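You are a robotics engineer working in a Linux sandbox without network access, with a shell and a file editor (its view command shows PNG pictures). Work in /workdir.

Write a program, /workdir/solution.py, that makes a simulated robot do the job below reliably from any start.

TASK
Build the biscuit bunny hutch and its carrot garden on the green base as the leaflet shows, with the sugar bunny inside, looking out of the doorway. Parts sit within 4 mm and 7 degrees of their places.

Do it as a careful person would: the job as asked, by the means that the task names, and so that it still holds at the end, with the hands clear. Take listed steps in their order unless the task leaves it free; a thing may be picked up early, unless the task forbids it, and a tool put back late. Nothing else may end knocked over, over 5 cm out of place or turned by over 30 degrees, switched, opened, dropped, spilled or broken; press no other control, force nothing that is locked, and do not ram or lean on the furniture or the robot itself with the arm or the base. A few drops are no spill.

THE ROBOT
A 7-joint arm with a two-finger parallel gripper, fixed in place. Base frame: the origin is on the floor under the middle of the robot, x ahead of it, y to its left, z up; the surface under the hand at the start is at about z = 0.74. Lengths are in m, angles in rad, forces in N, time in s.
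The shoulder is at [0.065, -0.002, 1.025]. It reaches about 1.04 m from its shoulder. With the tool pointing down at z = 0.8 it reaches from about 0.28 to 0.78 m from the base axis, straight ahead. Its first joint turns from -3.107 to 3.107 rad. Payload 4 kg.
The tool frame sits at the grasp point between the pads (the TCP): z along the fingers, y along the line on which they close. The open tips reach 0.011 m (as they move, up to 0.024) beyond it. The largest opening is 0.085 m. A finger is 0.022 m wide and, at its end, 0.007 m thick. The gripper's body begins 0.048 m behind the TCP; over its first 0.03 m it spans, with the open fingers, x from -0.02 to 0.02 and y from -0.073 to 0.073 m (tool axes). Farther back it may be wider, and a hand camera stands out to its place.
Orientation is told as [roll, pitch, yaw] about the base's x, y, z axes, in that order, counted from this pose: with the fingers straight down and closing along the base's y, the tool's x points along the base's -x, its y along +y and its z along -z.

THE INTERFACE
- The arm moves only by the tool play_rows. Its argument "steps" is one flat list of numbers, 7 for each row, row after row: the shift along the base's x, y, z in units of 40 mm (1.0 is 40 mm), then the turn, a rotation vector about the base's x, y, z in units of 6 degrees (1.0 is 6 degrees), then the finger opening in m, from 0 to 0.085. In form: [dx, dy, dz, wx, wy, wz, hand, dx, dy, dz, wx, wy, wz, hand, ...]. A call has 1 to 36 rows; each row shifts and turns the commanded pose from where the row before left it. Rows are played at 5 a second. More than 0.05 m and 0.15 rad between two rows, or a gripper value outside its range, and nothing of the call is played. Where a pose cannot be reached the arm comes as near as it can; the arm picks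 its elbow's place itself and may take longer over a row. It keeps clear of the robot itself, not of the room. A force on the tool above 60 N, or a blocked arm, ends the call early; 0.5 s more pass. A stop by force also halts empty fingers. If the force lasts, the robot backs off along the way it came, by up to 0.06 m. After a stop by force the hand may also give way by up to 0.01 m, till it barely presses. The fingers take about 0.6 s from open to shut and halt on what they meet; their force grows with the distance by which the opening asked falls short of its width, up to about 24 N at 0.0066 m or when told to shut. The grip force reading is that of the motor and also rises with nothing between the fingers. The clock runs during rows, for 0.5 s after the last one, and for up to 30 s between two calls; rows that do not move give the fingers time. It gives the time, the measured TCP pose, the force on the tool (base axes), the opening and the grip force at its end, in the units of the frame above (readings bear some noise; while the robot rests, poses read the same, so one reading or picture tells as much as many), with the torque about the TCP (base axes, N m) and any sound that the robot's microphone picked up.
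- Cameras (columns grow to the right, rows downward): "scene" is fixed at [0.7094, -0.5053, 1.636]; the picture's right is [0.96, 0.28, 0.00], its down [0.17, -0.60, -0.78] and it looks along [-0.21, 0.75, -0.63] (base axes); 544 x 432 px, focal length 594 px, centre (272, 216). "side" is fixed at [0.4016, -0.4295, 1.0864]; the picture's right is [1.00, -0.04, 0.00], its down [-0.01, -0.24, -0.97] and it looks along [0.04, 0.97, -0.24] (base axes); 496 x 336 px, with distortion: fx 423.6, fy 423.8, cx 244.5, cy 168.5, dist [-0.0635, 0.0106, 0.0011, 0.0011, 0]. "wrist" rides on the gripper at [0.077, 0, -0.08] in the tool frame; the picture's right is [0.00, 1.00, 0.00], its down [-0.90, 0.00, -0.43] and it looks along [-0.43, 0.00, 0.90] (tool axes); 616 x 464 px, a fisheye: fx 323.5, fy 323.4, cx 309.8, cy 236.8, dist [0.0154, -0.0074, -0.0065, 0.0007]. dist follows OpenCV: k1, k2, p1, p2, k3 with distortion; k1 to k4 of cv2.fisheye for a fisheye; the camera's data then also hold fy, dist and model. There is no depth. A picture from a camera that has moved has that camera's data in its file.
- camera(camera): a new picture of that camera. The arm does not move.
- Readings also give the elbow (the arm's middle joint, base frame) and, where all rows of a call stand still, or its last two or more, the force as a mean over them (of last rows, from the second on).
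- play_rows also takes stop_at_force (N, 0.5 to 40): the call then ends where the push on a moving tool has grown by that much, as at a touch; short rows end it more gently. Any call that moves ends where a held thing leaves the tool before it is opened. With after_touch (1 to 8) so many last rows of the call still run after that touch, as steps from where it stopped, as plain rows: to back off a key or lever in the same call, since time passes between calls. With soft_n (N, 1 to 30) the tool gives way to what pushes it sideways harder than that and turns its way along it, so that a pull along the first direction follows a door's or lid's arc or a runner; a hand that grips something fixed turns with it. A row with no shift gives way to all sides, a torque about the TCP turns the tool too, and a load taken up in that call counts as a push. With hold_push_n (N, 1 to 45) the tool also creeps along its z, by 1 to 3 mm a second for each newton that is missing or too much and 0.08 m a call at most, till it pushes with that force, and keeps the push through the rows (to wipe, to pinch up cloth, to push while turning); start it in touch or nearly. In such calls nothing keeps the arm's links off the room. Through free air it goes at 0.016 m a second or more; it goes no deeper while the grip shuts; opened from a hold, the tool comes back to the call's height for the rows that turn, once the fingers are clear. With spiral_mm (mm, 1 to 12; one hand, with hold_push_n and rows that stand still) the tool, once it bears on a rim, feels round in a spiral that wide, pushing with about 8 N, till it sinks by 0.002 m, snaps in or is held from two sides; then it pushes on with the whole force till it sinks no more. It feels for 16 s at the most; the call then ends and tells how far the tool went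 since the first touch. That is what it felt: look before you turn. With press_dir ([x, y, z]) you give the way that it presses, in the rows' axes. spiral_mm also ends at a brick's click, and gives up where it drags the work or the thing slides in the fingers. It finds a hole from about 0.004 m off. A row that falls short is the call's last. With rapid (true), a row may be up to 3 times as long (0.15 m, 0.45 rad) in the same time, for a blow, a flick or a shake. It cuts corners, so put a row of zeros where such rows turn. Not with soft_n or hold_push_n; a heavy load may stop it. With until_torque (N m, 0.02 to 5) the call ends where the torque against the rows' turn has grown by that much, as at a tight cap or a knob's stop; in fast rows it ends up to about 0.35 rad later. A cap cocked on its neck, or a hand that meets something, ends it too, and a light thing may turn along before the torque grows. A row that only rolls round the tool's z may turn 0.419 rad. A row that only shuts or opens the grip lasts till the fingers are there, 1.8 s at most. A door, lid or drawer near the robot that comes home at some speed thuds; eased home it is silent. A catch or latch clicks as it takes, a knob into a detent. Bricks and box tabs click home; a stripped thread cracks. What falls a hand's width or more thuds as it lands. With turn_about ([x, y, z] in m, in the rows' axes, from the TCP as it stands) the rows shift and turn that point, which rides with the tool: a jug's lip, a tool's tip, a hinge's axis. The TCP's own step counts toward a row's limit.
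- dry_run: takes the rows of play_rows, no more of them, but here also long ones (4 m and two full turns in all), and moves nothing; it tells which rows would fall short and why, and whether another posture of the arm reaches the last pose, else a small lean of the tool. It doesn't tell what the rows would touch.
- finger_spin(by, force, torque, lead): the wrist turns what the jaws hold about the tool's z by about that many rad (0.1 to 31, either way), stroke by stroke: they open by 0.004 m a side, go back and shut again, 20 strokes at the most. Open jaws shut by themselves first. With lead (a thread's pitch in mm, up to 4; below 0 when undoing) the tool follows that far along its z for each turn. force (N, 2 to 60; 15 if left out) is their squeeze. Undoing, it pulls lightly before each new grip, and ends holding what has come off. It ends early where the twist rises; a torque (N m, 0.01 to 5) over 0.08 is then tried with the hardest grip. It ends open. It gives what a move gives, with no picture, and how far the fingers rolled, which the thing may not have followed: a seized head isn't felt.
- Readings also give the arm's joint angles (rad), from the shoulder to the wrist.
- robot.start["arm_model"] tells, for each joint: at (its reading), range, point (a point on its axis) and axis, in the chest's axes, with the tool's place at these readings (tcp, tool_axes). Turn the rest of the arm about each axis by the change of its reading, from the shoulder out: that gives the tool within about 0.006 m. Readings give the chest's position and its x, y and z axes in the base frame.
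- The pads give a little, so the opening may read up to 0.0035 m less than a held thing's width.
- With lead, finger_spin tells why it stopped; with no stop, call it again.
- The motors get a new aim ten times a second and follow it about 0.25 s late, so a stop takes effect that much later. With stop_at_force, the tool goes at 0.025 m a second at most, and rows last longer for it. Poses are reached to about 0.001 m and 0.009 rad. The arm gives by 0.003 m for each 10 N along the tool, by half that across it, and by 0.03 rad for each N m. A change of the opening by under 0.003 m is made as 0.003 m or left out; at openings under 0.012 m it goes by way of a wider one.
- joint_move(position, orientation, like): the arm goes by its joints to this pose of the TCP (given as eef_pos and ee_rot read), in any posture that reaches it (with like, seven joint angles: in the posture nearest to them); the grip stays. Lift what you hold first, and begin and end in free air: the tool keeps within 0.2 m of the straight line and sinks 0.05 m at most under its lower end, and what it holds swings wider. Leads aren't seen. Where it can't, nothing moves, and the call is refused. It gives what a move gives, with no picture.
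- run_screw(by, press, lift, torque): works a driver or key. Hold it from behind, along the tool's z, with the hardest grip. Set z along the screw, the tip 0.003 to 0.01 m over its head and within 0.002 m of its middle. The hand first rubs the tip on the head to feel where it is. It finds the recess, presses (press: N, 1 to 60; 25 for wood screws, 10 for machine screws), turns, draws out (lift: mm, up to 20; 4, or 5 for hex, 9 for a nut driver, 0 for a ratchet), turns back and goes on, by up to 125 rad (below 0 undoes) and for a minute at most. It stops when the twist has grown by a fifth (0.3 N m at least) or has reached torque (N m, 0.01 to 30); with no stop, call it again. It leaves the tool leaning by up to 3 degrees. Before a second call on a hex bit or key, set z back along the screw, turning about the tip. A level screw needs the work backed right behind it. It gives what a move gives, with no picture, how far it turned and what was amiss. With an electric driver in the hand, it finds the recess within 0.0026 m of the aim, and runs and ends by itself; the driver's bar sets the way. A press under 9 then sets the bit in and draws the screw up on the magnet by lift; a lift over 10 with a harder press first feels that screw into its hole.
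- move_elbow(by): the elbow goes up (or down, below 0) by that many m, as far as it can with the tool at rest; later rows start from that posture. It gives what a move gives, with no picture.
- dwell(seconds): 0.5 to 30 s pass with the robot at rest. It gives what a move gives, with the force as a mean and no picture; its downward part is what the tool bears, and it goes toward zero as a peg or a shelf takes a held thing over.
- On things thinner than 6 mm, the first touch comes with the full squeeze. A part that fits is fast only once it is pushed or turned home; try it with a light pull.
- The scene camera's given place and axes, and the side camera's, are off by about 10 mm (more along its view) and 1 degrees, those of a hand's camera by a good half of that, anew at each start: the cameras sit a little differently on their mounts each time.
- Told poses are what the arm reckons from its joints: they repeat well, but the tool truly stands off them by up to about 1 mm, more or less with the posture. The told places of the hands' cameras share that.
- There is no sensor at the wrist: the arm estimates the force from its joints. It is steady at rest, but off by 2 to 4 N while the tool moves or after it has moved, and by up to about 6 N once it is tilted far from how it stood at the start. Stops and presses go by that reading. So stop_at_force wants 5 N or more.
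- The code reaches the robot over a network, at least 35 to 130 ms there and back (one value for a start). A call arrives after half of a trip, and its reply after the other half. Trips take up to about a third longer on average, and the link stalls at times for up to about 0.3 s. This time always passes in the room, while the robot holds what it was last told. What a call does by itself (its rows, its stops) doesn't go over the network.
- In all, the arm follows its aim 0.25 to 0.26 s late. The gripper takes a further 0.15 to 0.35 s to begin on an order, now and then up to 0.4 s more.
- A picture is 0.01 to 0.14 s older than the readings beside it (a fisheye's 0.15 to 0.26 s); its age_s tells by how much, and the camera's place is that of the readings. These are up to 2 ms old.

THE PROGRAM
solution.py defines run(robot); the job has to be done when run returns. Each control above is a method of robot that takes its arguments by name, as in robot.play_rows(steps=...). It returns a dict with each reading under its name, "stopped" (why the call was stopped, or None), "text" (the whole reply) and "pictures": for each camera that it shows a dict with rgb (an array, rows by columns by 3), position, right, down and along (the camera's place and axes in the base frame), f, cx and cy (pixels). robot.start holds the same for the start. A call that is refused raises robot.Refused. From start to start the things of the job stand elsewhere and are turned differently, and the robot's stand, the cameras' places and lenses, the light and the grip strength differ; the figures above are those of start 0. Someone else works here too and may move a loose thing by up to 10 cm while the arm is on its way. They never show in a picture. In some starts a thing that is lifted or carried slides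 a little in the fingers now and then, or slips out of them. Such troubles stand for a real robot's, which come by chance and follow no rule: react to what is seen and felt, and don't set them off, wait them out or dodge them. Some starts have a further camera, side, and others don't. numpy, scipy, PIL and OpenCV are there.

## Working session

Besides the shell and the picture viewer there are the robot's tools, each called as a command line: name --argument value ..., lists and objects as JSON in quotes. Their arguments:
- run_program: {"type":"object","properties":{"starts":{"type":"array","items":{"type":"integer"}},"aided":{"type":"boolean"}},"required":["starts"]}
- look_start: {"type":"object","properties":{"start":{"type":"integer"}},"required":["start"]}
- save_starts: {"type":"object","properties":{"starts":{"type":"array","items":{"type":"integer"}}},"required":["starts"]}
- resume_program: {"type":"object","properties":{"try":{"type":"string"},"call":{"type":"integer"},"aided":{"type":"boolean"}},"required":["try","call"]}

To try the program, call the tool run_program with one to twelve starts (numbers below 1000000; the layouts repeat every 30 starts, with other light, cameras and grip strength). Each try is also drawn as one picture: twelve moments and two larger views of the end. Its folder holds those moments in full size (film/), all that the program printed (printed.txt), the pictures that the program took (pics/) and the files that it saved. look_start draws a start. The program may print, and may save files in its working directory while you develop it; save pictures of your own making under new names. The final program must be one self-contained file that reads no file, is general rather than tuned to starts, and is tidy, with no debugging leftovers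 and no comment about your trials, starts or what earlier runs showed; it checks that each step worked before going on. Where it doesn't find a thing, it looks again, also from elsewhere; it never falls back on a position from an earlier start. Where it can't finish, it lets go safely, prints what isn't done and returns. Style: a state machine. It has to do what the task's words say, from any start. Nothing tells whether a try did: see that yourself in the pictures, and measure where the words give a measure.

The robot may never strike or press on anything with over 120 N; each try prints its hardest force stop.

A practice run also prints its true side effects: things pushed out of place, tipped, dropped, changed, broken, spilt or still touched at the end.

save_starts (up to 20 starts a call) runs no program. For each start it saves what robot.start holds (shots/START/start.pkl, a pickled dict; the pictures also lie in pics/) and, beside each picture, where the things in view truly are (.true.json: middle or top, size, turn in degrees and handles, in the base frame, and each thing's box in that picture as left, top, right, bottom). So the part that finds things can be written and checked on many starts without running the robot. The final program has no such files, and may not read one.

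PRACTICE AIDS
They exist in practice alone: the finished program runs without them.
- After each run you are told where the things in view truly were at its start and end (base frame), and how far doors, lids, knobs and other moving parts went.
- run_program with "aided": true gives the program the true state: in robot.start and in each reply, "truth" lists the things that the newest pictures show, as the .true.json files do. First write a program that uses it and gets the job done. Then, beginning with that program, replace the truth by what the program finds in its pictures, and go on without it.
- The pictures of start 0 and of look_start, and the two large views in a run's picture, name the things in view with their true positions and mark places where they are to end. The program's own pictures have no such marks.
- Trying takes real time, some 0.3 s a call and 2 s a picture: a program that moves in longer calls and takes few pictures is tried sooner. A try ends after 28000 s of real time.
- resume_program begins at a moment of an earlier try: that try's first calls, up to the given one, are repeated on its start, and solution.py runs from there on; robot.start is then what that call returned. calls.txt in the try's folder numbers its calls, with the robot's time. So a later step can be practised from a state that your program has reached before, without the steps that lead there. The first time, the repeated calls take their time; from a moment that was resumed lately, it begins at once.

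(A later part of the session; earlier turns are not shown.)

View /workdir/view/a.png

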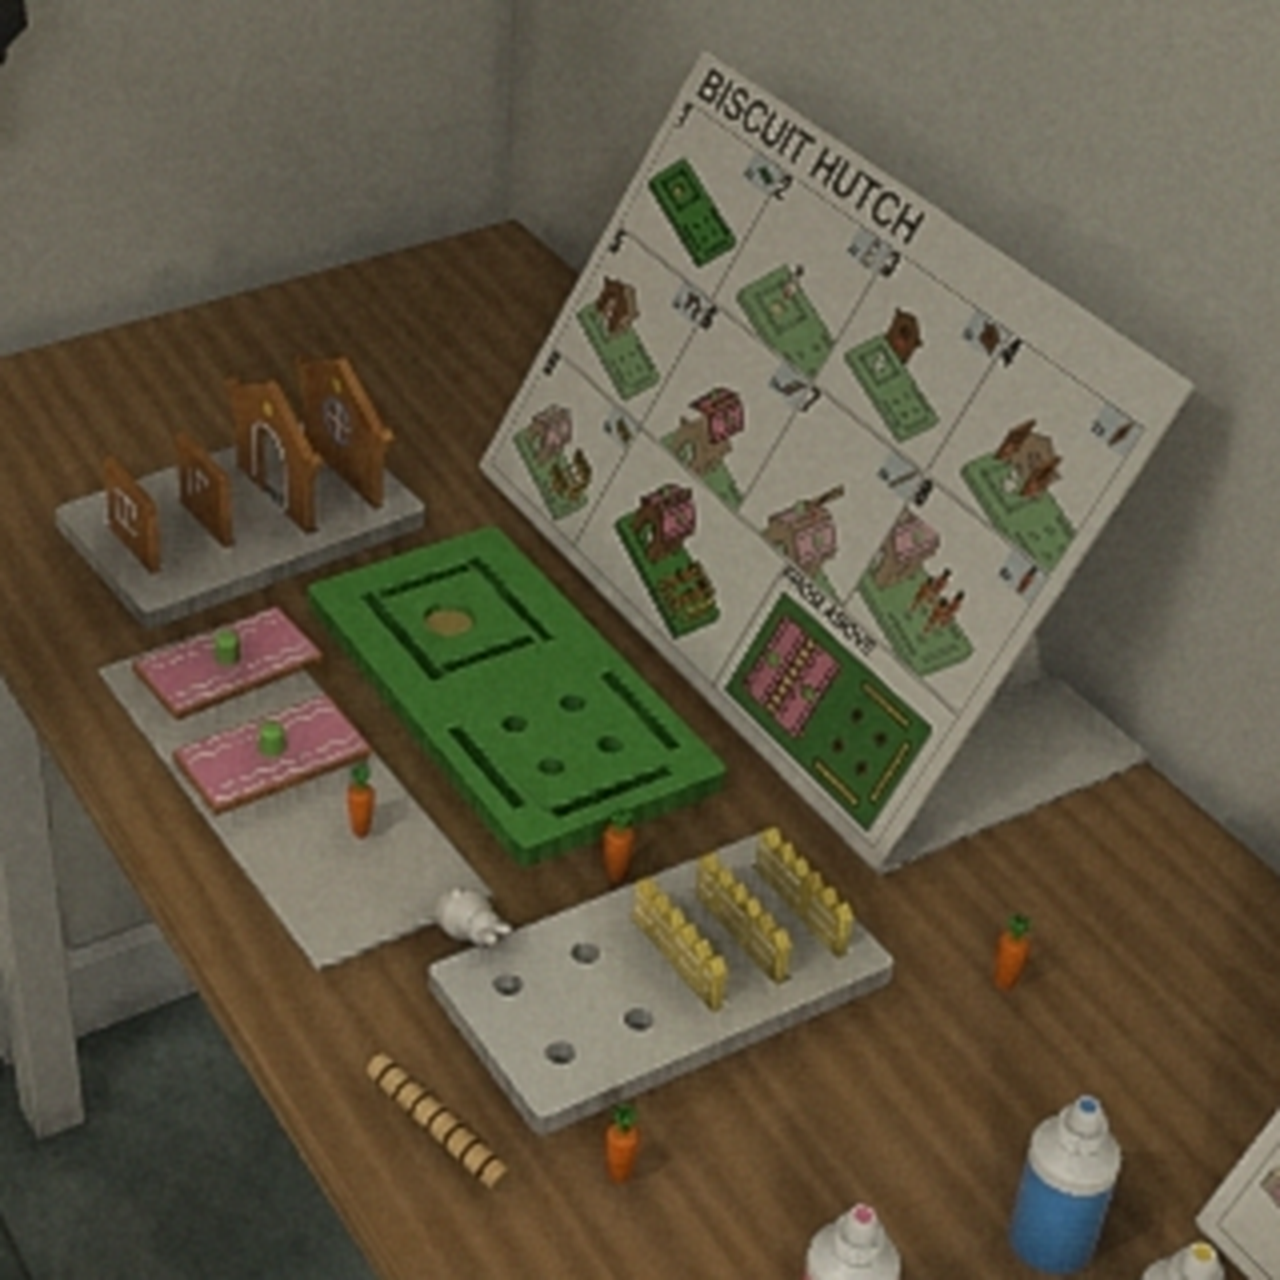

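View /workdir/view/b.png

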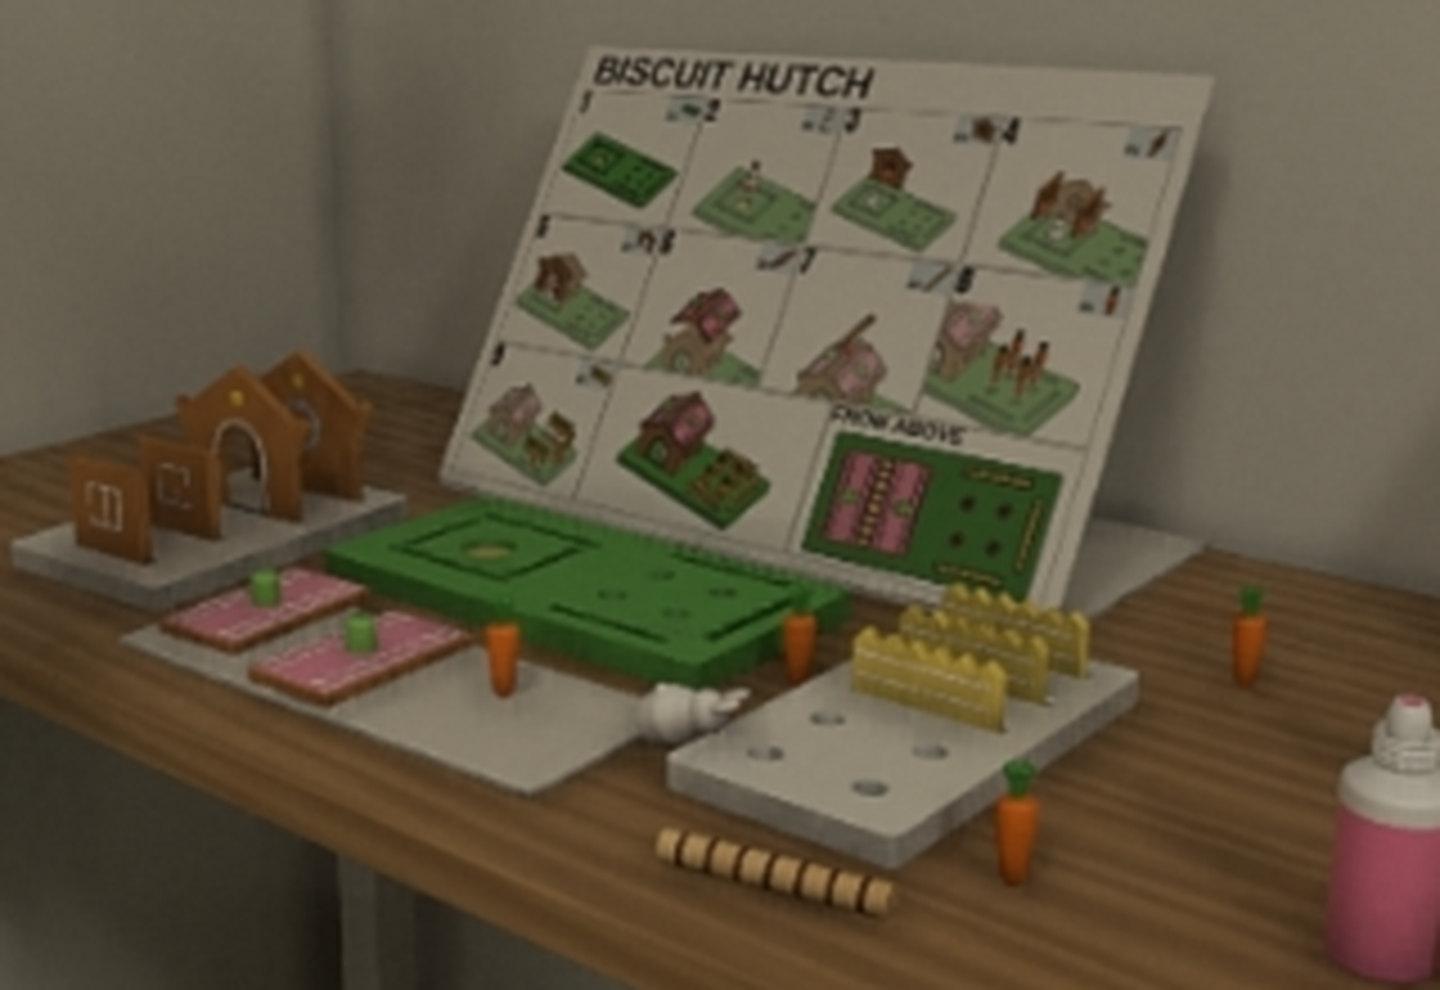

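View /workdir/view/c.png

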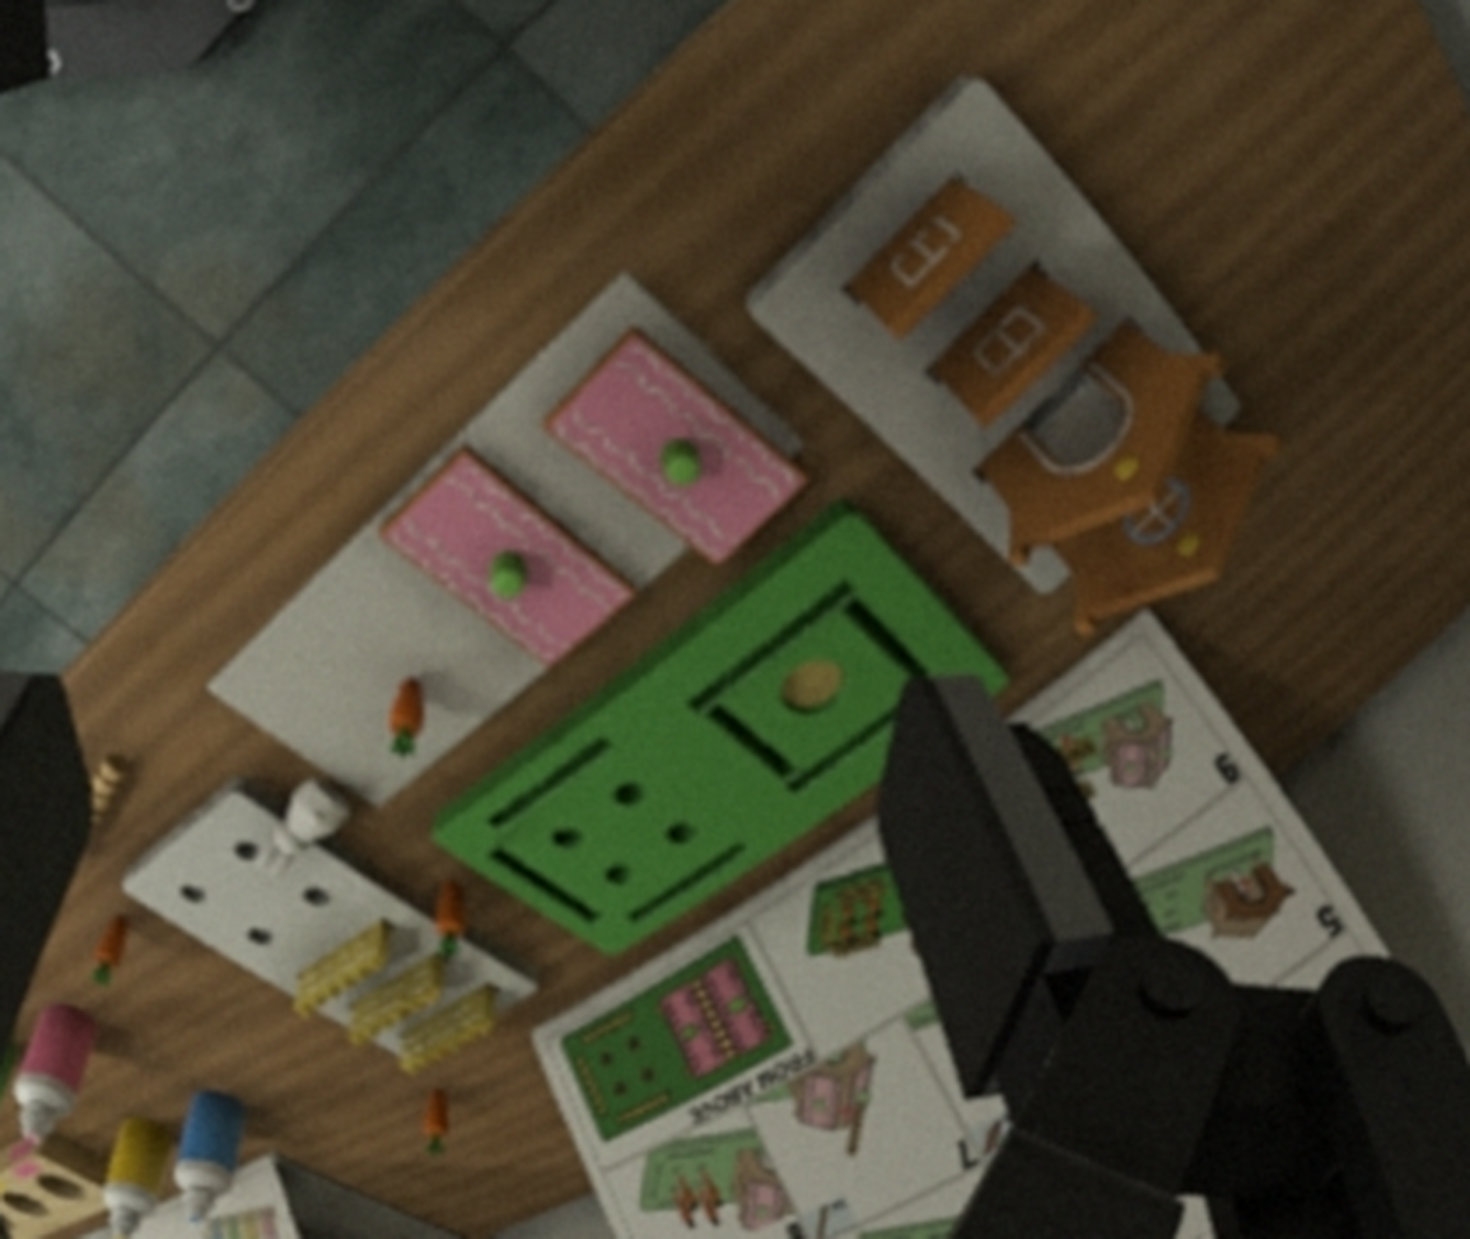

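View /workdir/view/scenes0.png

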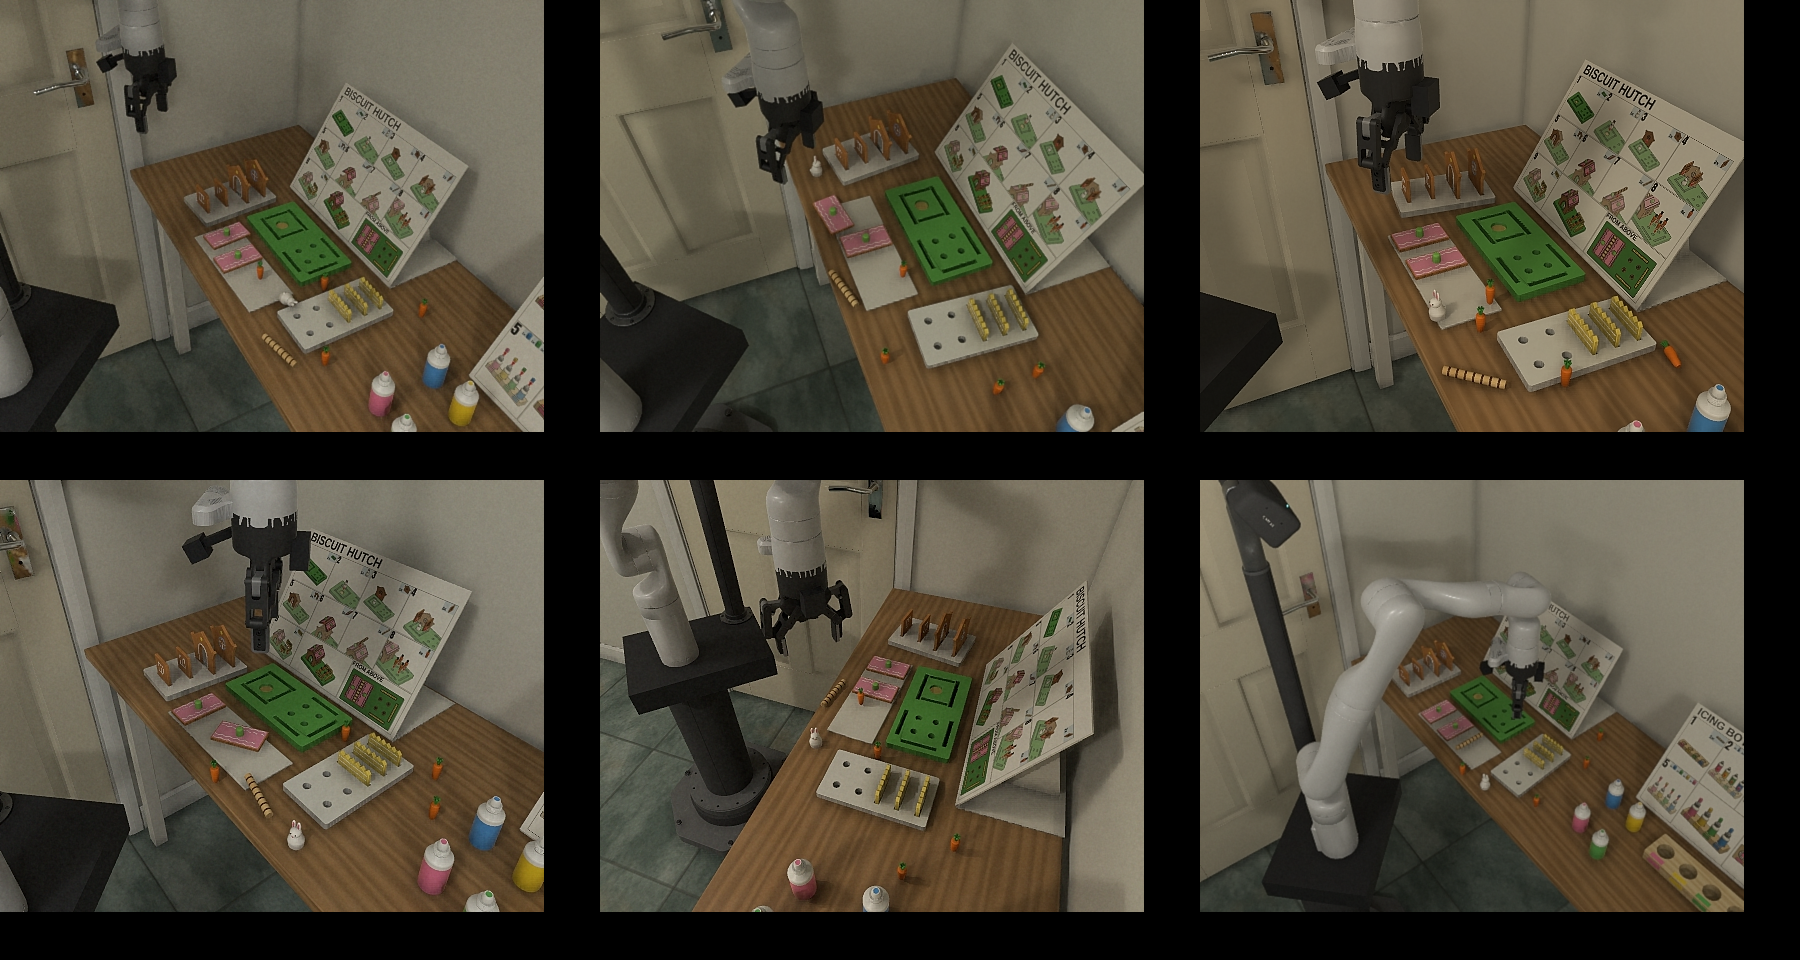

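View /workdir/view/scenes6.png

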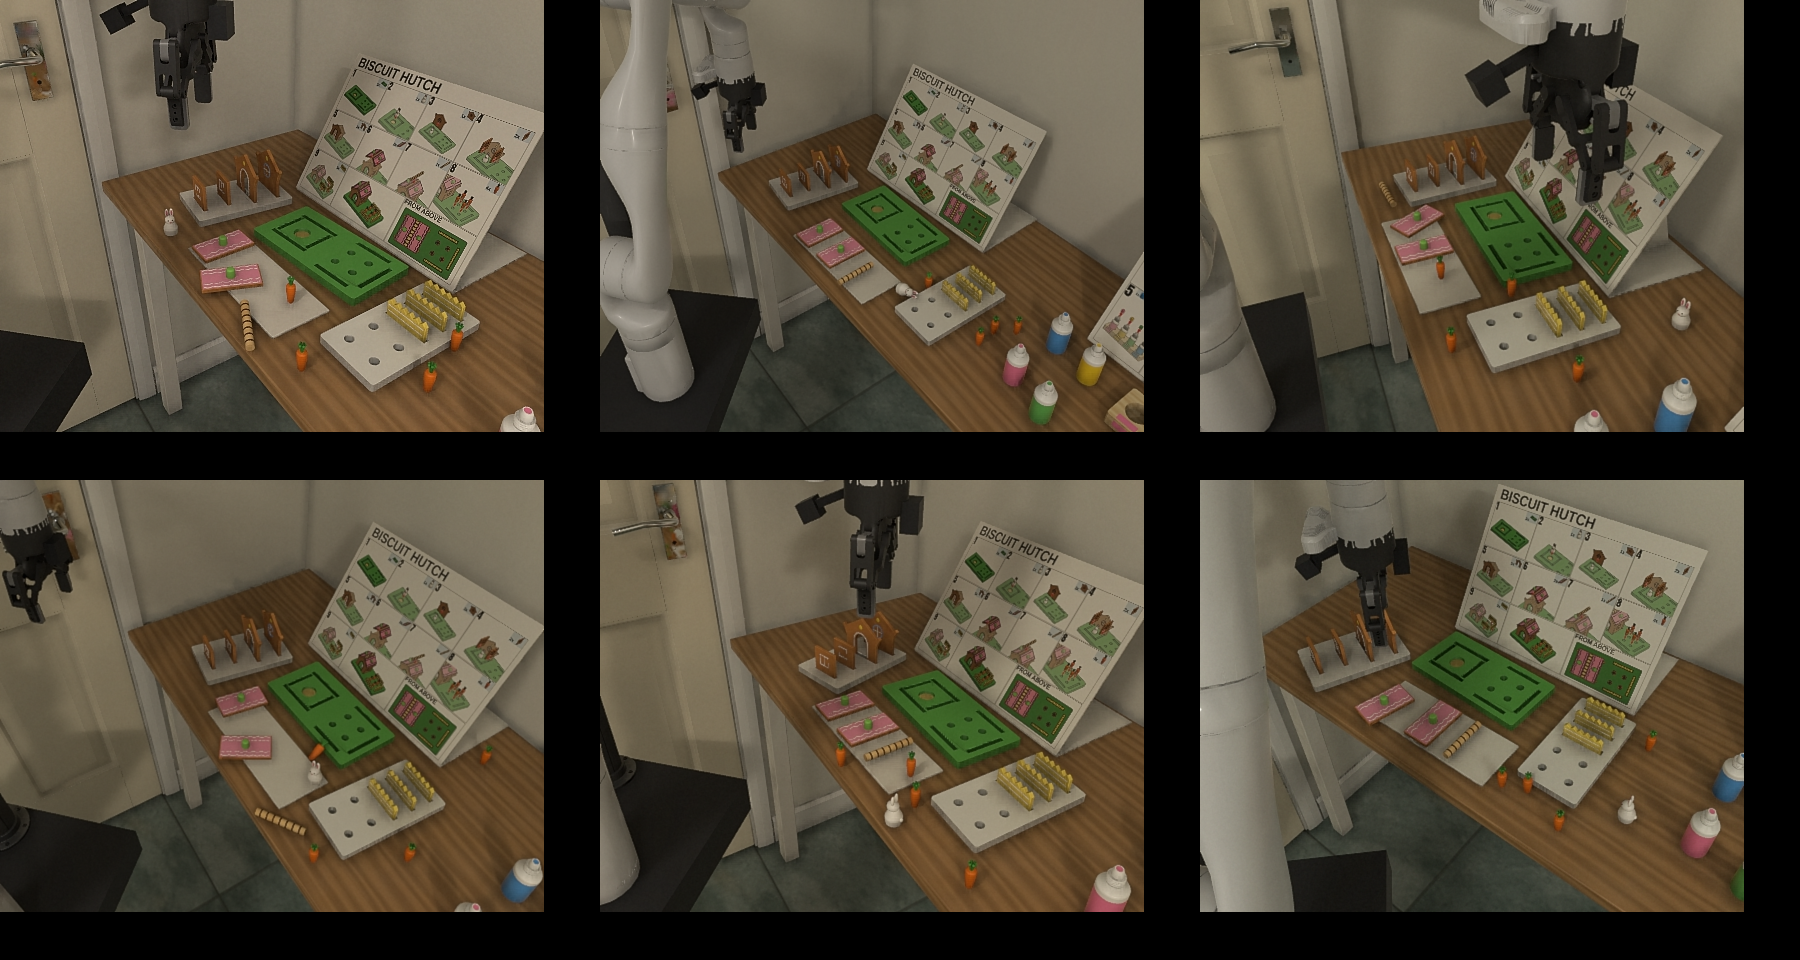

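```bash
cd /workdir; cat > tools_truth.py <<'E'
import json,glob,pickle
def truth(i):
    th=[]
    for f in sorted(glob.glob(f'shots/{i}/pics/*.true.json')):
        for t in json.load(open(f))['things']:
            if not any(t['name']==u['name'] and t['centre']==u['centre'] for u in th): th.append(t)
    return th
E
python3 -c "
from tools_truth import *
for i in range(8):
    d=pickle.load(open(f'shots/{i}/start.pkl','rb'))
    print(i,d['eef_pos'],d['ee_rot'],d['joint angles'],d['chest position'])
    for t in truth(i): print('   ',t['name'],t['centre'],t['size'],t['yaw'],t['tilt'],t['foot_top_z'],{k:v for k,v in t.items() if k not in('name','centre','size','yaw','tilt','foot_top_z','box')} or '')
"
```

```text
0 [0.194, 0.4166, 1.0758] [0.0, 0.0, 0.0] [1.26, 0.304, 0.005, 1.398, -0.002, 1.44, 1.887] [-0.0002, 0.0001, 1.0249]
    garden base [0.47, 0.513, 0.748] [0.256, 0.132, 0.016] -45.0 0 [0.74, 0.756] 
    window gable [0.318, 0.679, 0.792] [0.113, 0.007, 0.096] -41.0 0 [0.744, 0.84] 
    doorway gable [0.285, 0.641, 0.792] [0.113, 0.007, 0.096] -41.0 0 [0.744, 0.84] 
    biscuit wall [0.252, 0.603, 0.774] [0.058, 0.007, 0.06] -41.0 0 [0.744, 0.804] 
    biscuit wall [0.219, 0.566, 0.774] [0.058, 0.007, 0.06] -41.0 0 [0.744, 0.804] 
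    sugar fence [0.661, 0.378, 0.763] [0.072, 0.007, 0.038] -45.0 0 [0.744, 0.782] 
    sugar fence [0.634, 0.351, 0.763] [0.072, 0.007, 0.038] -45.0 0 [0.744, 0.782] 
    sugar fence [0.607, 0.325, 0.763] [0.072, 0.007, 0.038] -45.0 0 [0.744, 0.782] 
    marzipan carrot [0.563, 0.385, 0.763] [0.015, 0.015, 0.047] -120.0 0 [0.74, 0.787] 
    marzipan carrot [0.768, 0.367, 0.763] [0.015, 0.015, 0.047] -140.0 0 [0.74, 0.787] 
    marzipan carrot [0.426, 0.372, 0.768] [0.015, 0.015, 0.047] 110.0 0 [0.745, 0.792] 
    marzipan carrot [0.607, 0.193, 0.763] [0.015, 0.015, 0.047] -137.0 0 [0.74, 0.787] 
    biscuit roof [0.31, 0.483, 0.757] [0.054, 0.098, 0.023] 139.0 0 [0.745, 0.768] 
    biscuit roof [0.361, 0.416, 0.757] [0.054, 0.098, 0.023] -43.0 0 [0.745, 0.768] 
    wafer roll [0.519, 0.197, 0.746] [0.013, 0.09, 0.013] -123.0 0 [0.74, 0.753] 
    sugar bunny [0.507, 0.313, 0.761] [0.026, 0.026, 0.051] 49.0 63 [0.736, 0.786] 
1 [0.1912, 0.4183, 1.0037] [0.0, 0.0, 0.0] [1.229, 0.347, -0.049, 1.573, 0.017, 1.222, 1.861] [0.0001, 0.0, 1.0248]
    garden base [0.4, 0.583, 0.748] [0.256, 0.132, 0.016] -45.0 0 [0.74, 0.756] 
    window gable [0.227, 0.79, 0.792] [0.113, 0.007, 0.096] -38.0 0 [0.744, 0.84] 
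    doorway gable [0.196, 0.751, 0.792] [0.113, 0.007, 0.096] -38.0 0 [0.744, 0.84] 
    biscuit wall [0.165, 0.712, 0.774] [0.058, 0.007, 0.06] -38.0 0 [0.744, 0.804] 
    biscuit wall [0.133, 0.672, 0.774] [0.058, 0.007, 0.06] -38.0 0 [0.744, 0.804] 
    sugar fence [0.603, 0.452, 0.763] [0.072, 0.007, 0.038] -50.0 0 [0.744, 0.782] 
    sugar fence [0.574, 0.427, 0.763] [0.072, 0.007, 0.038] -50.0 0 [0.744, 0.782] 
    sugar fence [0.545, 0.403, 0.763] [0.072, 0.007, 0.038] -50.0 0 [0.744, 0.782] 
    marzipan carrot [0.422, 0.269, 0.763] [0.015, 0.015, 0.047] 128.0 0 [0.74, 0.787] 
    marzipan carrot [0.384, 0.442, 0.768] [0.015, 0.015, 0.047] 1.0 0 [0.745, 0.792] 
    marzipan carrot [0.664, 0.353, 0.763] [0.015, 0.015, 0.047] 166.0 0 [0.74, 0.787] 
    marzipan carrot [0.611, 0.298, 0.763] [0.015, 0.015, 0.047] 29.0 0 [0.74, 0.787] 
    biscuit roof [0.188, 0.523, 0.757] [0.054, 0.098, 0.023] -127.0 0 [0.745, 0.768] 
    biscuit roof [0.283, 0.488, 0.757] [0.054, 0.098, 0.023] -45.0 0 [0.745, 0.768] 
    wafer roll [0.292, 0.369, 0.746] [0.013, 0.09, 0.013] 59.0 0 [0.74, 0.753] 
    sugar bunny [0.091, 0.625, 0.765] [0.026, 0.026, 0.051] 118.0 0 [0.74, 0.791] 
2 [0.3739, 0.2668, 1.0173] [0.0, 0.0, -0.002] [0.534, 0.288, -0.222, 1.621, 0.066, 1.239, 2.372] [-0.0, -0.0001, 1.025]
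    garden base [0.47, 0.513, 0.748] [0.256, 0.132, 0.016] -45.0 0 [0.74, 0.756] 
    window gable [0.328, 0.689, 0.792] [0.113, 0.007, 0.096] -53.0 0 [0.744, 0.84] 
    doorway gable [0.288, 0.659, 0.792] [0.113, 0.007, 0.096] -53.0 0 [0.744, 0.84] 
    biscuit wall [0.248, 0.628, 0.774] [0.058, 0.007, 0.06] -53.0 0 [0.744, 0.804] 
    biscuit wall [0.209, 0.598, 0.774] [0.058, 0.007, 0.06] -53.0 0 [0.744, 0.804] 
    sugar fence [0.684, 0.375, 0.763] [0.072, 0.007, 0.038] -48.0 0 [0.744, 0.782] 
    sugar fence [0.655, 0.349, 0.763] [0.072, 0.007, 0.038] -48.0 0 [0.744, 0.782] 
    sugar fence [0.627, 0.324, 0.763] [0.072, 0.007, 0.038] -48.0 0 [0.744, 0.782] 
    marzipan carrot [0.474, 0.354, 0.768] [0.015, 0.015, 0.047] 148.0 0 [0.745, 0.792] 
    marzipan carrot [0.622, 0.237, 0.763] [0.015, 0.015, 0.047] 48.0 0 [0.74, 0.787] 
    marzipan carrot [0.479, 0.294, 0.763] [0.015, 0.015, 0.047] 150.0 0 [0.74, 0.787] 
    marzipan carrot [0.756, 0.34, 0.747] [0.015, 0.015, 0.047] -150.0 90 [0.738, 0.756] 
    biscuit roof [0.293, 0.477, 0.757] [0.054, 0.098, 0.023] -45.0 0 [0.745, 0.768] 
    biscuit roof [0.354, 0.417, 0.757] [0.054, 0.098, 0.023] -45.0 0 [0.745, 0.768] 
    wafer roll [0.502, 0.201, 0.746] [0.013, 0.09, 0.013] 93.0 0 [0.74, 0.753] 
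    sugar bunny [0.407, 0.296, 0.77] [0.026, 0.026, 0.051] -33.0 0 [0.745, 0.796] 
3 [0.3964, 0.2624, 1.0647] [0.0, 0.0, 0.0] [0.445, 0.298, -0.295, 1.456, 0.087, 1.398, 2.398] [0.0001, -0.0, 1.0248]
    garden base [0.4, 0.513, 0.748] [0.256, 0.132, 0.016] -45.0 0 [0.74, 0.756] 
    window gable [0.241, 0.659, 0.792] [0.113, 0.007, 0.096] -49.0 0 [0.744, 0.84] 
    doorway gable [0.204, 0.626, 0.792] [0.113, 0.007, 0.096] -49.0 0 [0.744, 0.84] 
    biscuit wall [0.166, 0.593, 0.774] [0.058, 0.007, 0.06] -49.0 0 [0.744, 0.804] 
    biscuit wall [0.128, 0.56, 0.774] [0.058, 0.007, 0.06] -49.0 0 [0.744, 0.804] 
    sugar fence [0.59, 0.378, 0.763] [0.072, 0.007, 0.038] -45.0 0 [0.744, 0.782] 
    sugar fence [0.564, 0.351, 0.763] [0.072, 0.007, 0.038] -45.0 0 [0.744, 0.782] 
    sugar fence [0.537, 0.325, 0.763] [0.072, 0.007, 0.038] -45.0 0 [0.744, 0.782] 
    marzipan carrot [0.662, 0.251, 0.763] [0.015, 0.015, 0.047] -100.0 0 [0.74, 0.787] 
    marzipan carrot [0.678, 0.34, 0.763] [0.015, 0.015, 0.047] 159.0 0 [0.74, 0.787] 
    marzipan carrot [0.302, 0.286, 0.763] [0.015, 0.015, 0.047] -171.0 0 [0.74, 0.787] 
    marzipan carrot [0.521, 0.42, 0.763] [0.015, 0.015, 0.047] 129.0 0 [0.74, 0.787] 
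    biscuit roof [0.227, 0.473, 0.757] [0.054, 0.098, 0.023] -45.0 0 [0.745, 0.768] 
    biscuit roof [0.324, 0.401, 0.757] [0.054, 0.098, 0.023] 76.0 0 [0.745, 0.768] 
    wafer roll [0.381, 0.257, 0.749] [0.013, 0.09, 0.013] 32.0 4 [0.74, 0.759] 
    sugar bunny [0.451, 0.175, 0.765] [0.026, 0.026, 0.051] -24.0 0 [0.74, 0.791] 
4 [0.4751, 0.2301, 0.9978] [0.0, 0.0, 0.0] [0.152, 0.494, -0.559, 1.445, 0.265, 1.278, 2.409] [-0.0002, 0.0, 1.0247]
    garden base [0.506, 0.477, 0.748] [0.256, 0.132, 0.016] -45.0 0 [0.74, 0.756] 
    window gable [0.346, 0.654, 0.792] [0.113, 0.007, 0.096] -54.0 0 [0.744, 0.84] 
    doorway gable [0.306, 0.624, 0.792] [0.113, 0.007, 0.096] -54.0 0 [0.744, 0.84] 
    biscuit wall [0.266, 0.595, 0.774] [0.058, 0.007, 0.06] -54.0 0 [0.744, 0.804] 
    biscuit wall [0.226, 0.565, 0.774] [0.058, 0.007, 0.06] -54.0 0 [0.744, 0.804] 
    sugar fence [0.697, 0.343, 0.763] [0.072, 0.007, 0.038] -45.0 0 [0.744, 0.782] 
    sugar fence [0.67, 0.316, 0.763] [0.072, 0.007, 0.038] -45.0 0 [0.744, 0.782] 
    sugar fence [0.643, 0.289, 0.763] [0.072, 0.007, 0.038] -45.0 0 [0.744, 0.782] 
    marzipan carrot [0.799, 0.345, 0.763] [0.015, 0.015, 0.047] -36.0 0 [0.74, 0.787] 
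    marzipan carrot [0.569, 0.314, 0.763] [0.015, 0.015, 0.047] -5.0 0 [0.74, 0.787] 
    marzipan carrot [0.42, 0.344, 0.768] [0.015, 0.015, 0.047] -49.0 0 [0.745, 0.792] 
    marzipan carrot [0.804, 0.243, 0.763] [0.015, 0.015, 0.047] -87.0 0 [0.74, 0.787] 
    biscuit roof [0.336, 0.455, 0.757] [0.054, 0.098, 0.023] -47.0 0 [0.745, 0.768] 
    biscuit roof [0.394, 0.393, 0.757] [0.054, 0.098, 0.023] -47.0 0 [0.745, 0.768] 
    wafer roll [0.36, 0.302, 0.746] [0.013, 0.09, 0.013] -144.0 0 [0.74, 0.753] 
    sugar bunny [0.482, 0.214, 0.765] [0.026, 0.026, 0.051] 71.0 0 [0.74, 0.791] 
5 [0.4646, 0.2819, 1.0116] [0.002, 0.0, -0.002] [0.45, 0.482, -0.251, 1.354, 0.119, 1.318, 2.436] [-0.0001, 0.0001, 1.0249]
    garden base [0.377, 0.517, 0.748] [0.256, 0.132, 0.016] -45.0 0 [0.74, 0.756] 
    window gable [0.201, 0.696, 0.792] [0.113, 0.007, 0.096] -47.0 0 [0.744, 0.84] 
    doorway gable [0.165, 0.662, 0.792] [0.113, 0.007, 0.096] -47.0 0 [0.744, 0.84] 
    biscuit wall [0.128, 0.628, 0.774] [0.058, 0.007, 0.06] -47.0 0 [0.744, 0.804] 
    biscuit wall [0.091, 0.594, 0.774] [0.058, 0.007, 0.06] -47.0 0 [0.744, 0.804] 
    sugar fence [0.566, 0.378, 0.763] [0.072, 0.007, 0.038] -40.0 0 [0.744, 0.782] 
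    sugar fence [0.542, 0.349, 0.763] [0.072, 0.007, 0.038] -40.0 0 [0.744, 0.782] 
    sugar fence [0.518, 0.319, 0.763] [0.072, 0.007, 0.038] -40.0 0 [0.744, 0.782] 
    marzipan carrot [0.533, 0.178, 0.763] [0.015, 0.015, 0.047] 58.0 0 [0.74, 0.787] 
    marzipan carrot [0.661, 0.326, 0.763] [0.015, 0.015, 0.047] -60.0 0 [0.74, 0.787] 
    marzipan carrot [0.7, 0.434, 0.763] [0.015, 0.015, 0.047] 84.0 0 [0.74, 0.787] 
    marzipan carrot [0.328, 0.257, 0.763] [0.015, 0.015, 0.047] -7.0 0 [0.74, 0.787] 
    biscuit roof [0.223, 0.477, 0.757] [0.054, 0.098, 0.023] -45.0 0 [0.745, 0.768] 
    biscuit roof [0.283, 0.417, 0.757] [0.054, 0.098, 0.023] -45.0 0 [0.745, 0.768] 
    wafer roll [0.33, 0.37, 0.751] [0.013, 0.09, 0.013] -45.0 0 [0.745, 0.758] 
    sugar bunny [0.395, 0.223, 0.765] [0.026, 0.026, 0.051] 161.0 0 [0.74, 0.791] 
6 [0.3166, 0.3183, 1.0648] [0.0, -0.002, 0.0] [0.857, 0.241, -0.042, 1.52, 0.01, 1.381, 2.241] [0.0, -0.0, 1.0248]
    garden base [0.475, 0.499, 0.748] [0.256, 0.132, 0.016] -40.0 0 [0.74, 0.756] 
    window gable [0.33, 0.696, 0.792] [0.113, 0.007, 0.096] -52.0 0 [0.744, 0.84] 
    doorway gable [0.291, 0.665, 0.792] [0.113, 0.007, 0.096] -52.0 0 [0.744, 0.84] 
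    biscuit wall [0.251, 0.635, 0.774] [0.058, 0.007, 0.06] -52.0 0 [0.744, 0.804] 
    biscuit wall [0.211, 0.604, 0.774] [0.058, 0.007, 0.06] -52.0 0 [0.744, 0.804] 
    sugar fence [0.661, 0.378, 0.763] [0.072, 0.007, 0.038] -45.0 0 [0.744, 0.782] 
    sugar fence [0.634, 0.351, 0.763] [0.072, 0.007, 0.038] -45.0 0 [0.744, 0.782] 
    sugar fence [0.607, 0.325, 0.763] [0.072, 0.007, 0.038] -45.0 0 [0.744, 0.782] 
    marzipan carrot [0.472, 0.226, 0.763] [0.015, 0.015, 0.047] -180.0 0 [0.74, 0.787] 
    marzipan carrot [0.674, 0.303, 0.763] [0.015, 0.015, 0.047] -90.0 0 [0.74, 0.787] 
    marzipan carrot [0.436, 0.354, 0.768] [0.015, 0.015, 0.047] -118.0 0 [0.745, 0.792] 
    marzipan carrot [0.635, 0.223, 0.763] [0.015, 0.015, 0.047] -153.0 0 [0.74, 0.787] 
    biscuit roof [0.293, 0.477, 0.757] [0.054, 0.098, 0.023] -45.0 0 [0.745, 0.768] 
    biscuit roof [0.331, 0.39, 0.757] [0.054, 0.098, 0.023] -68.0 0 [0.745, 0.768] 
    wafer roll [0.383, 0.289, 0.749] [0.013, 0.09, 0.013] 18.0 8 [0.739, 0.759] 
    sugar bunny [0.183, 0.512, 0.765] [0.026, 0.026, 0.051] 28.0 0 [0.74, 0.791] 
7 [0.0954, 0.4498, 0.989] [0.0, 0.0, 0.0] [1.445, 0.389, -0.065, 1.559, 0.026, 1.194, 1.628] [0.0, 0.0, 1.0248]
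    garden base [0.416, 0.494, 0.748] [0.256, 0.132, 0.016] -46.0 0 [0.74, 0.756] 
    window gable [0.251, 0.668, 0.792] [0.113, 0.007, 0.096] -52.0 0 [0.744, 0.84] 
    doorway gable [0.212, 0.637, 0.792] [0.113, 0.007, 0.096] -52.0 0 [0.744, 0.84] 
    biscuit wall [0.172, 0.606, 0.774] [0.058, 0.007, 0.06] -52.0 0 [0.744, 0.804] 
    biscuit wall [0.133, 0.575, 0.774] [0.058, 0.007, 0.06] -52.0 0 [0.744, 0.804] 
    sugar fence [0.623, 0.316, 0.763] [0.072, 0.007, 0.038] -46.0 0 [0.744, 0.782] 
    sugar fence [0.595, 0.29, 0.763] [0.072, 0.007, 0.038] -46.0 0 [0.744, 0.782] 
    sugar fence [0.568, 0.264, 0.763] [0.072, 0.007, 0.038] -46.0 0 [0.744, 0.782] 
    marzipan carrot [0.648, 0.197, 0.763] [0.015, 0.015, 0.047] 17.0 0 [0.74, 0.787] 
    marzipan carrot [0.692, 0.202, 0.763] [0.015, 0.015, 0.047] -115.0 0 [0.74, 0.787] 
    marzipan carrot [0.619, 0.164, 0.763] [0.015, 0.015, 0.047] 73.0 0 [0.74, 0.787] 
    marzipan carrot [0.512, 0.297, 0.763] [0.015, 0.015, 0.047] 176.0 0 [0.74, 0.787] 
    biscuit roof [0.249, 0.433, 0.757] [0.054, 0.098, 0.023] -44.0 0 [0.745, 0.768] 
    biscuit roof [0.31, 0.374, 0.757] [0.054, 0.098, 0.023] -44.0 0 [0.745, 0.768] 
    wafer roll [0.355, 0.311, 0.751] [0.013, 0.09, 0.013] -43.0 0 [0.745, 0.758] 
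    sugar bunny [0.472, 0.266, 0.758] [0.026, 0.026, 0.051] -107.0 73 [0.734, 0.783] 
```

save_starts --starts '[20,21,22,23,24,25,26,27,28,29,30,31,32,37,39,60,62,67]'

```text
shots/20: start.pkl, pics/000_scene.true.json, pics/000_wrist.true.json, pics/000_side.true.json
shots/21: start.pkl, pics/000_scene.true.json, pics/000_wrist.true.json, pics/000_side.true.json
shots/22: start.pkl, pics/000_scene.true.json, pics/000_wrist.true.json, pics/000_side.true.json
shots/23: start.pkl, pics/000_scene.true.json, pics/000_wrist.true.json, pics/000_side.true.json
shots/24: start.pkl, pics/000_scene.true.json, pics/000_wrist.true.json, pics/000_side.true.json
shots/25: start.pkl, pics/000_scene.true.json, pics/000_wrist.true.json, pics/000_side.true.json
shots/26: start.pkl, pics/000_scene.true.json, pics/000_wrist.true.json, pics/000_side.true.json
shots/27: start.pkl, pics/000_scene.true.json, pics/000_wrist.true.json, pics/000_side.true.json
shots/28: start.pkl, pics/000_scene.true.json, pics/000_wrist.true.json, pics/000_side.true.json
shots/29: start.pkl, pics/000_scene.true.json, pics/000_wrist.true.json, pics/000_side.true.json
shots/30: start.pkl, pics/000_scene.true.json, pics/000_wrist.true.json, pics/000_side.true.json
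shots/31: start.pkl, pics/000_scene.true.json, pics/000_wrist.true.json, pics/000_side.true.json
shots/32: start.pkl, pics/000_scene.true.json, pics/000_wrist.true.json, pics/000_side.true.json
shots/37: start.pkl, pics/000_scene.true.json, pics/000_wrist.true.json, pics/000_side.true.json
shots/39: start.pkl, pics/000_scene.true.json, pics/000_wrist.true.json, pics/000_side.true.json
shots/60: start.pkl, pics/000_scene.true.json, pics/000_wrist.true.json, pics/000_side.true.json
shots/62: start.pkl, pics/000_scene.true.json, pics/000_wrist.true.json, pics/000_side.true.json
shots/67: start.pkl, pics/000_scene.true.json, pics/000_wrist.true.json, pics/000_side.true.json
```

```bash
cd /workdir; python3 -c "
from tools_truth import *
import numpy as np,os
for i in list(range(30))+[30,31,32,37,39,60,62,67]:
    d=pickle.load(open(f'shots/{i}/start.pkl','rb'))
    T=truth(i)
    b=[t for t in T if t['name']=='garden base'][0]
    a=np.radians(b['yaw']);R=np.array([[np.cos(a),np.sin(a)],[-np.sin(a),np.cos(a)]])
    s=f\"{i} n={len(T)} cams={len(d['pictures'])} base {b['centre'][:2]} {b['yaw']} | \"
    for t in T:
        p=R@(np.array(t['centre'][:2])-b['centre'][:2])
        if t['name'] in('window gable',): s+=f\"G({p[0]:.2f},{p[1]:.2f},{t['yaw']-b['yaw']:.0f}) \"
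        if t['tilt']>0: s+=f\"[{t['name']} tilt {t['tilt']} z{t['centre'][2]}] \"
    r=max(np.hypot(t['centre'][0]-.06,t['centre'][1]) for t in T)
    r0=min(np.hypot(t['centre'][0]-.06,t['centre'][1]) for t in T)
    print(s,f'r {r0:.2f} {r:.3f}')
"
```

```text
0 n=16 cams=3 base [0.47, 0.513] -45.0 | G(-0.22,0.01,4) [sugar bunny tilt 63 z0.761]  r 0.50 0.797
1 n=16 cams=3 base [0.4, 0.583] -45.0 | G(-0.27,0.02,7)  r 0.44 0.807
2 n=16 cams=3 base [0.47, 0.513] -45.0 | G(-0.22,0.02,-8) [marzipan carrot tilt 90 z0.747]  r 0.46 0.775
3 n=16 cams=3 base [0.4, 0.513] -45.0 | G(-0.22,-0.01,-4) [wafer roll tilt 4 z0.749]  r 0.37 0.705
4 n=16 cams=3 base [0.506, 0.477] -45.0 | G(-0.24,0.01,-9)  r 0.43 0.816
5 n=16 cams=3 base [0.377, 0.517] -45.0 | G(-0.25,0.00,-2)  r 0.37 0.773
6 n=16 cams=3 base [0.475, 0.499] -40.0 | G(-0.24,0.06,-12) [wafer roll tilt 8 z0.749]  r 0.43 0.747
7 n=16 cams=3 base [0.416, 0.494] -46.0 | G(-0.24,0.00,-6) [sugar bunny tilt 73 z0.758]  r 0.43 0.695
8 n=16 cams=3 base [0.545, 0.23] -90.0 | G(-0.24,0.02,4)  r 0.30 0.696
9 n=16 cams=3 base [0.434, 0.554] -45.0 | G(-0.23,0.01,-10) [marzipan carrot tilt 58 z0.755]  r 0.44 0.835
10 n=16 cams=3 base [0.446, 0.463] -48.0 | G(-0.27,0.00,16)  r 0.37 0.698
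11 n=16 cams=3 base [0.347, 0.56] -48.0 | G(-0.21,-0.05,-21)  r 0.42 0.696
12 n=16 cams=3 base [0.454, 0.528] -45.0 | G(-0.22,0.00,0)  r 0.47 0.794
13 n=16 cams=3 base [0.4, 0.513] -45.0 | G(-0.25,0.03,3) [biscuit roof tilt 4 z0.755]  r 0.41 0.738
14 n=16 cams=3 base [0.435, 0.477] -45.0 | G(-0.24,-0.01,1)  r 0.39 0.690
15 n=16 cams=3 base [0.386, 0.444] -46.0 | G(-0.26,0.03,3)  r 0.36 0.676
16 n=16 cams=3 base [0.542, 0.514] -46.0 | G(-0.29,-0.02,24)  r 0.49 0.830
17 n=16 cams=3 base [0.47, 0.513] -45.0 | G(-0.26,0.02,2) [biscuit roof tilt 8 z0.755]  r 0.44 0.755
18 n=16 cams=3 base [0.358, 0.548] -43.0 | G(-0.27,-0.00,21)  r 0.38 0.739
19 n=16 cams=3 base [0.364, 0.619] -45.0 | G(-0.23,-0.05,0)  r 0.45 0.756
20 n=16 cams=3 base [0.695, 0.18] -90.0 | G(-0.31,-0.02,33)  r 0.42 0.781
21 n=16 cams=3 base [0.444, 0.464] -49.0 | G(-0.24,0.03,2) [marzipan carrot tilt 60 z0.755]  r 0.42 0.738
22 n=16 cams=3 base [0.433, 0.477] -48.0 | G(-0.22,-0.00,-17)  r 0.40 0.816
23 n=16 cams=3 base [0.455, 0.518] -46.0 | G(-0.25,0.01,-8)  r 0.45 0.743
24 n=16 cams=3 base [0.423, 0.472] -46.0 | G(-0.25,0.02,-8) [biscuit roof tilt 8 z0.756]  r 0.42 0.794
25 n=16 cams=3 base [0.42, 0.493] -43.0 | G(-0.22,0.02,-5)  r 0.42 0.709
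26 n=16 cams=3 base [0.478, 0.496] -49.0 | G(-0.24,0.01,-25)  r 0.46 0.733
27 n=16 cams=3 base [0.35, 0.549] -48.0 | G(-0.26,-0.02,3) [wafer roll tilt 4 z0.749]  r 0.38 0.740
28 n=16 cams=3 base [0.307, 0.589] -43.0 | G(-0.26,0.03,7)  r 0.41 0.792
29 n=16 cams=3 base [0.392, 0.524] -45.0 | G(-0.21,-0.01,-39)  r 0.41 0.722
30 n=16 cams=3 base [0.47, 0.513] -45.0 | G(-0.22,0.01,4) [sugar bunny tilt 63 z0.761]  r 0.50 0.797
31 n=16 cams=3 base [0.4, 0.583] -45.0 | G(-0.27,0.02,7)  r 0.44 0.807
32 n=16 cams=3 base [0.47, 0.513] -45.0 | G(-0.22,0.02,-8) [marzipan carrot tilt 90 z0.747]  r 0.46 0.775
37 n=16 cams=3 base [0.416, 0.494] -46.0 | G(-0.24,0.00,-6) [sugar bunny tilt 73 z0.758]  r 0.43 0.695
39 n=16 cams=3 base [0.434, 0.554] -45.0 | G(-0.23,0.01,-10) [marzipan carrot tilt 58 z0.755]  r 0.44 0.835
60 n=16 cams=3 base [0.47, 0.513] -45.0 | G(-0.22,0.01,4) [sugar bunny tilt 63 z0.761]  r 0.50 0.797
62 n=16 cams=3 base [0.47, 0.513] -45.0 | G(-0.22,0.02,-8) [marzipan carrot tilt 90 z0.747]  r 0.46 0.775
67 n=16 cams=3 base [0.416, 0.494] -46.0 | G(-0.24,0.00,-6) [sugar bunny tilt 73 z0.758]  r 0.43 0.695
```

```bash
cd /workdir; python3 -c "
from PIL import Image,ImageDraw
ims=[Image.open(f'shots/{i}/pics/000_scene.png') for i in range(30)]
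for k in (12,21):
    W=Image.new('RGB',(3*544,3*432))
    for j,im in enumerate(ims[k:k+9]):
        W.paste(im,((j%3)*544,(j//3)*432)); ImageDraw.Draw(W).text(((j%3)*544+5,(j//3)*432+5),str(k+j),fill=(255,255,0))
    W.save(f'view/scenes{k}.png')
ims=[Image.open(f'shots/{i}/pics/000_wrist.png') for i in range(30)]
for k in (0,9,18):
    W=Image.new('RGB',(3*616,3*464))
    for j,im in enumerate(ims[k:k+9]):
        W.paste(im,((j%3)*616,(j//3)*464)); ImageDraw.Draw(W).text(((j%3)*616+5,(j//3)*464+5),str(k+j),fill=(255,255,0))
    W.save(f'view/wrists{k}.png')
"
```

```text
(no output)
```

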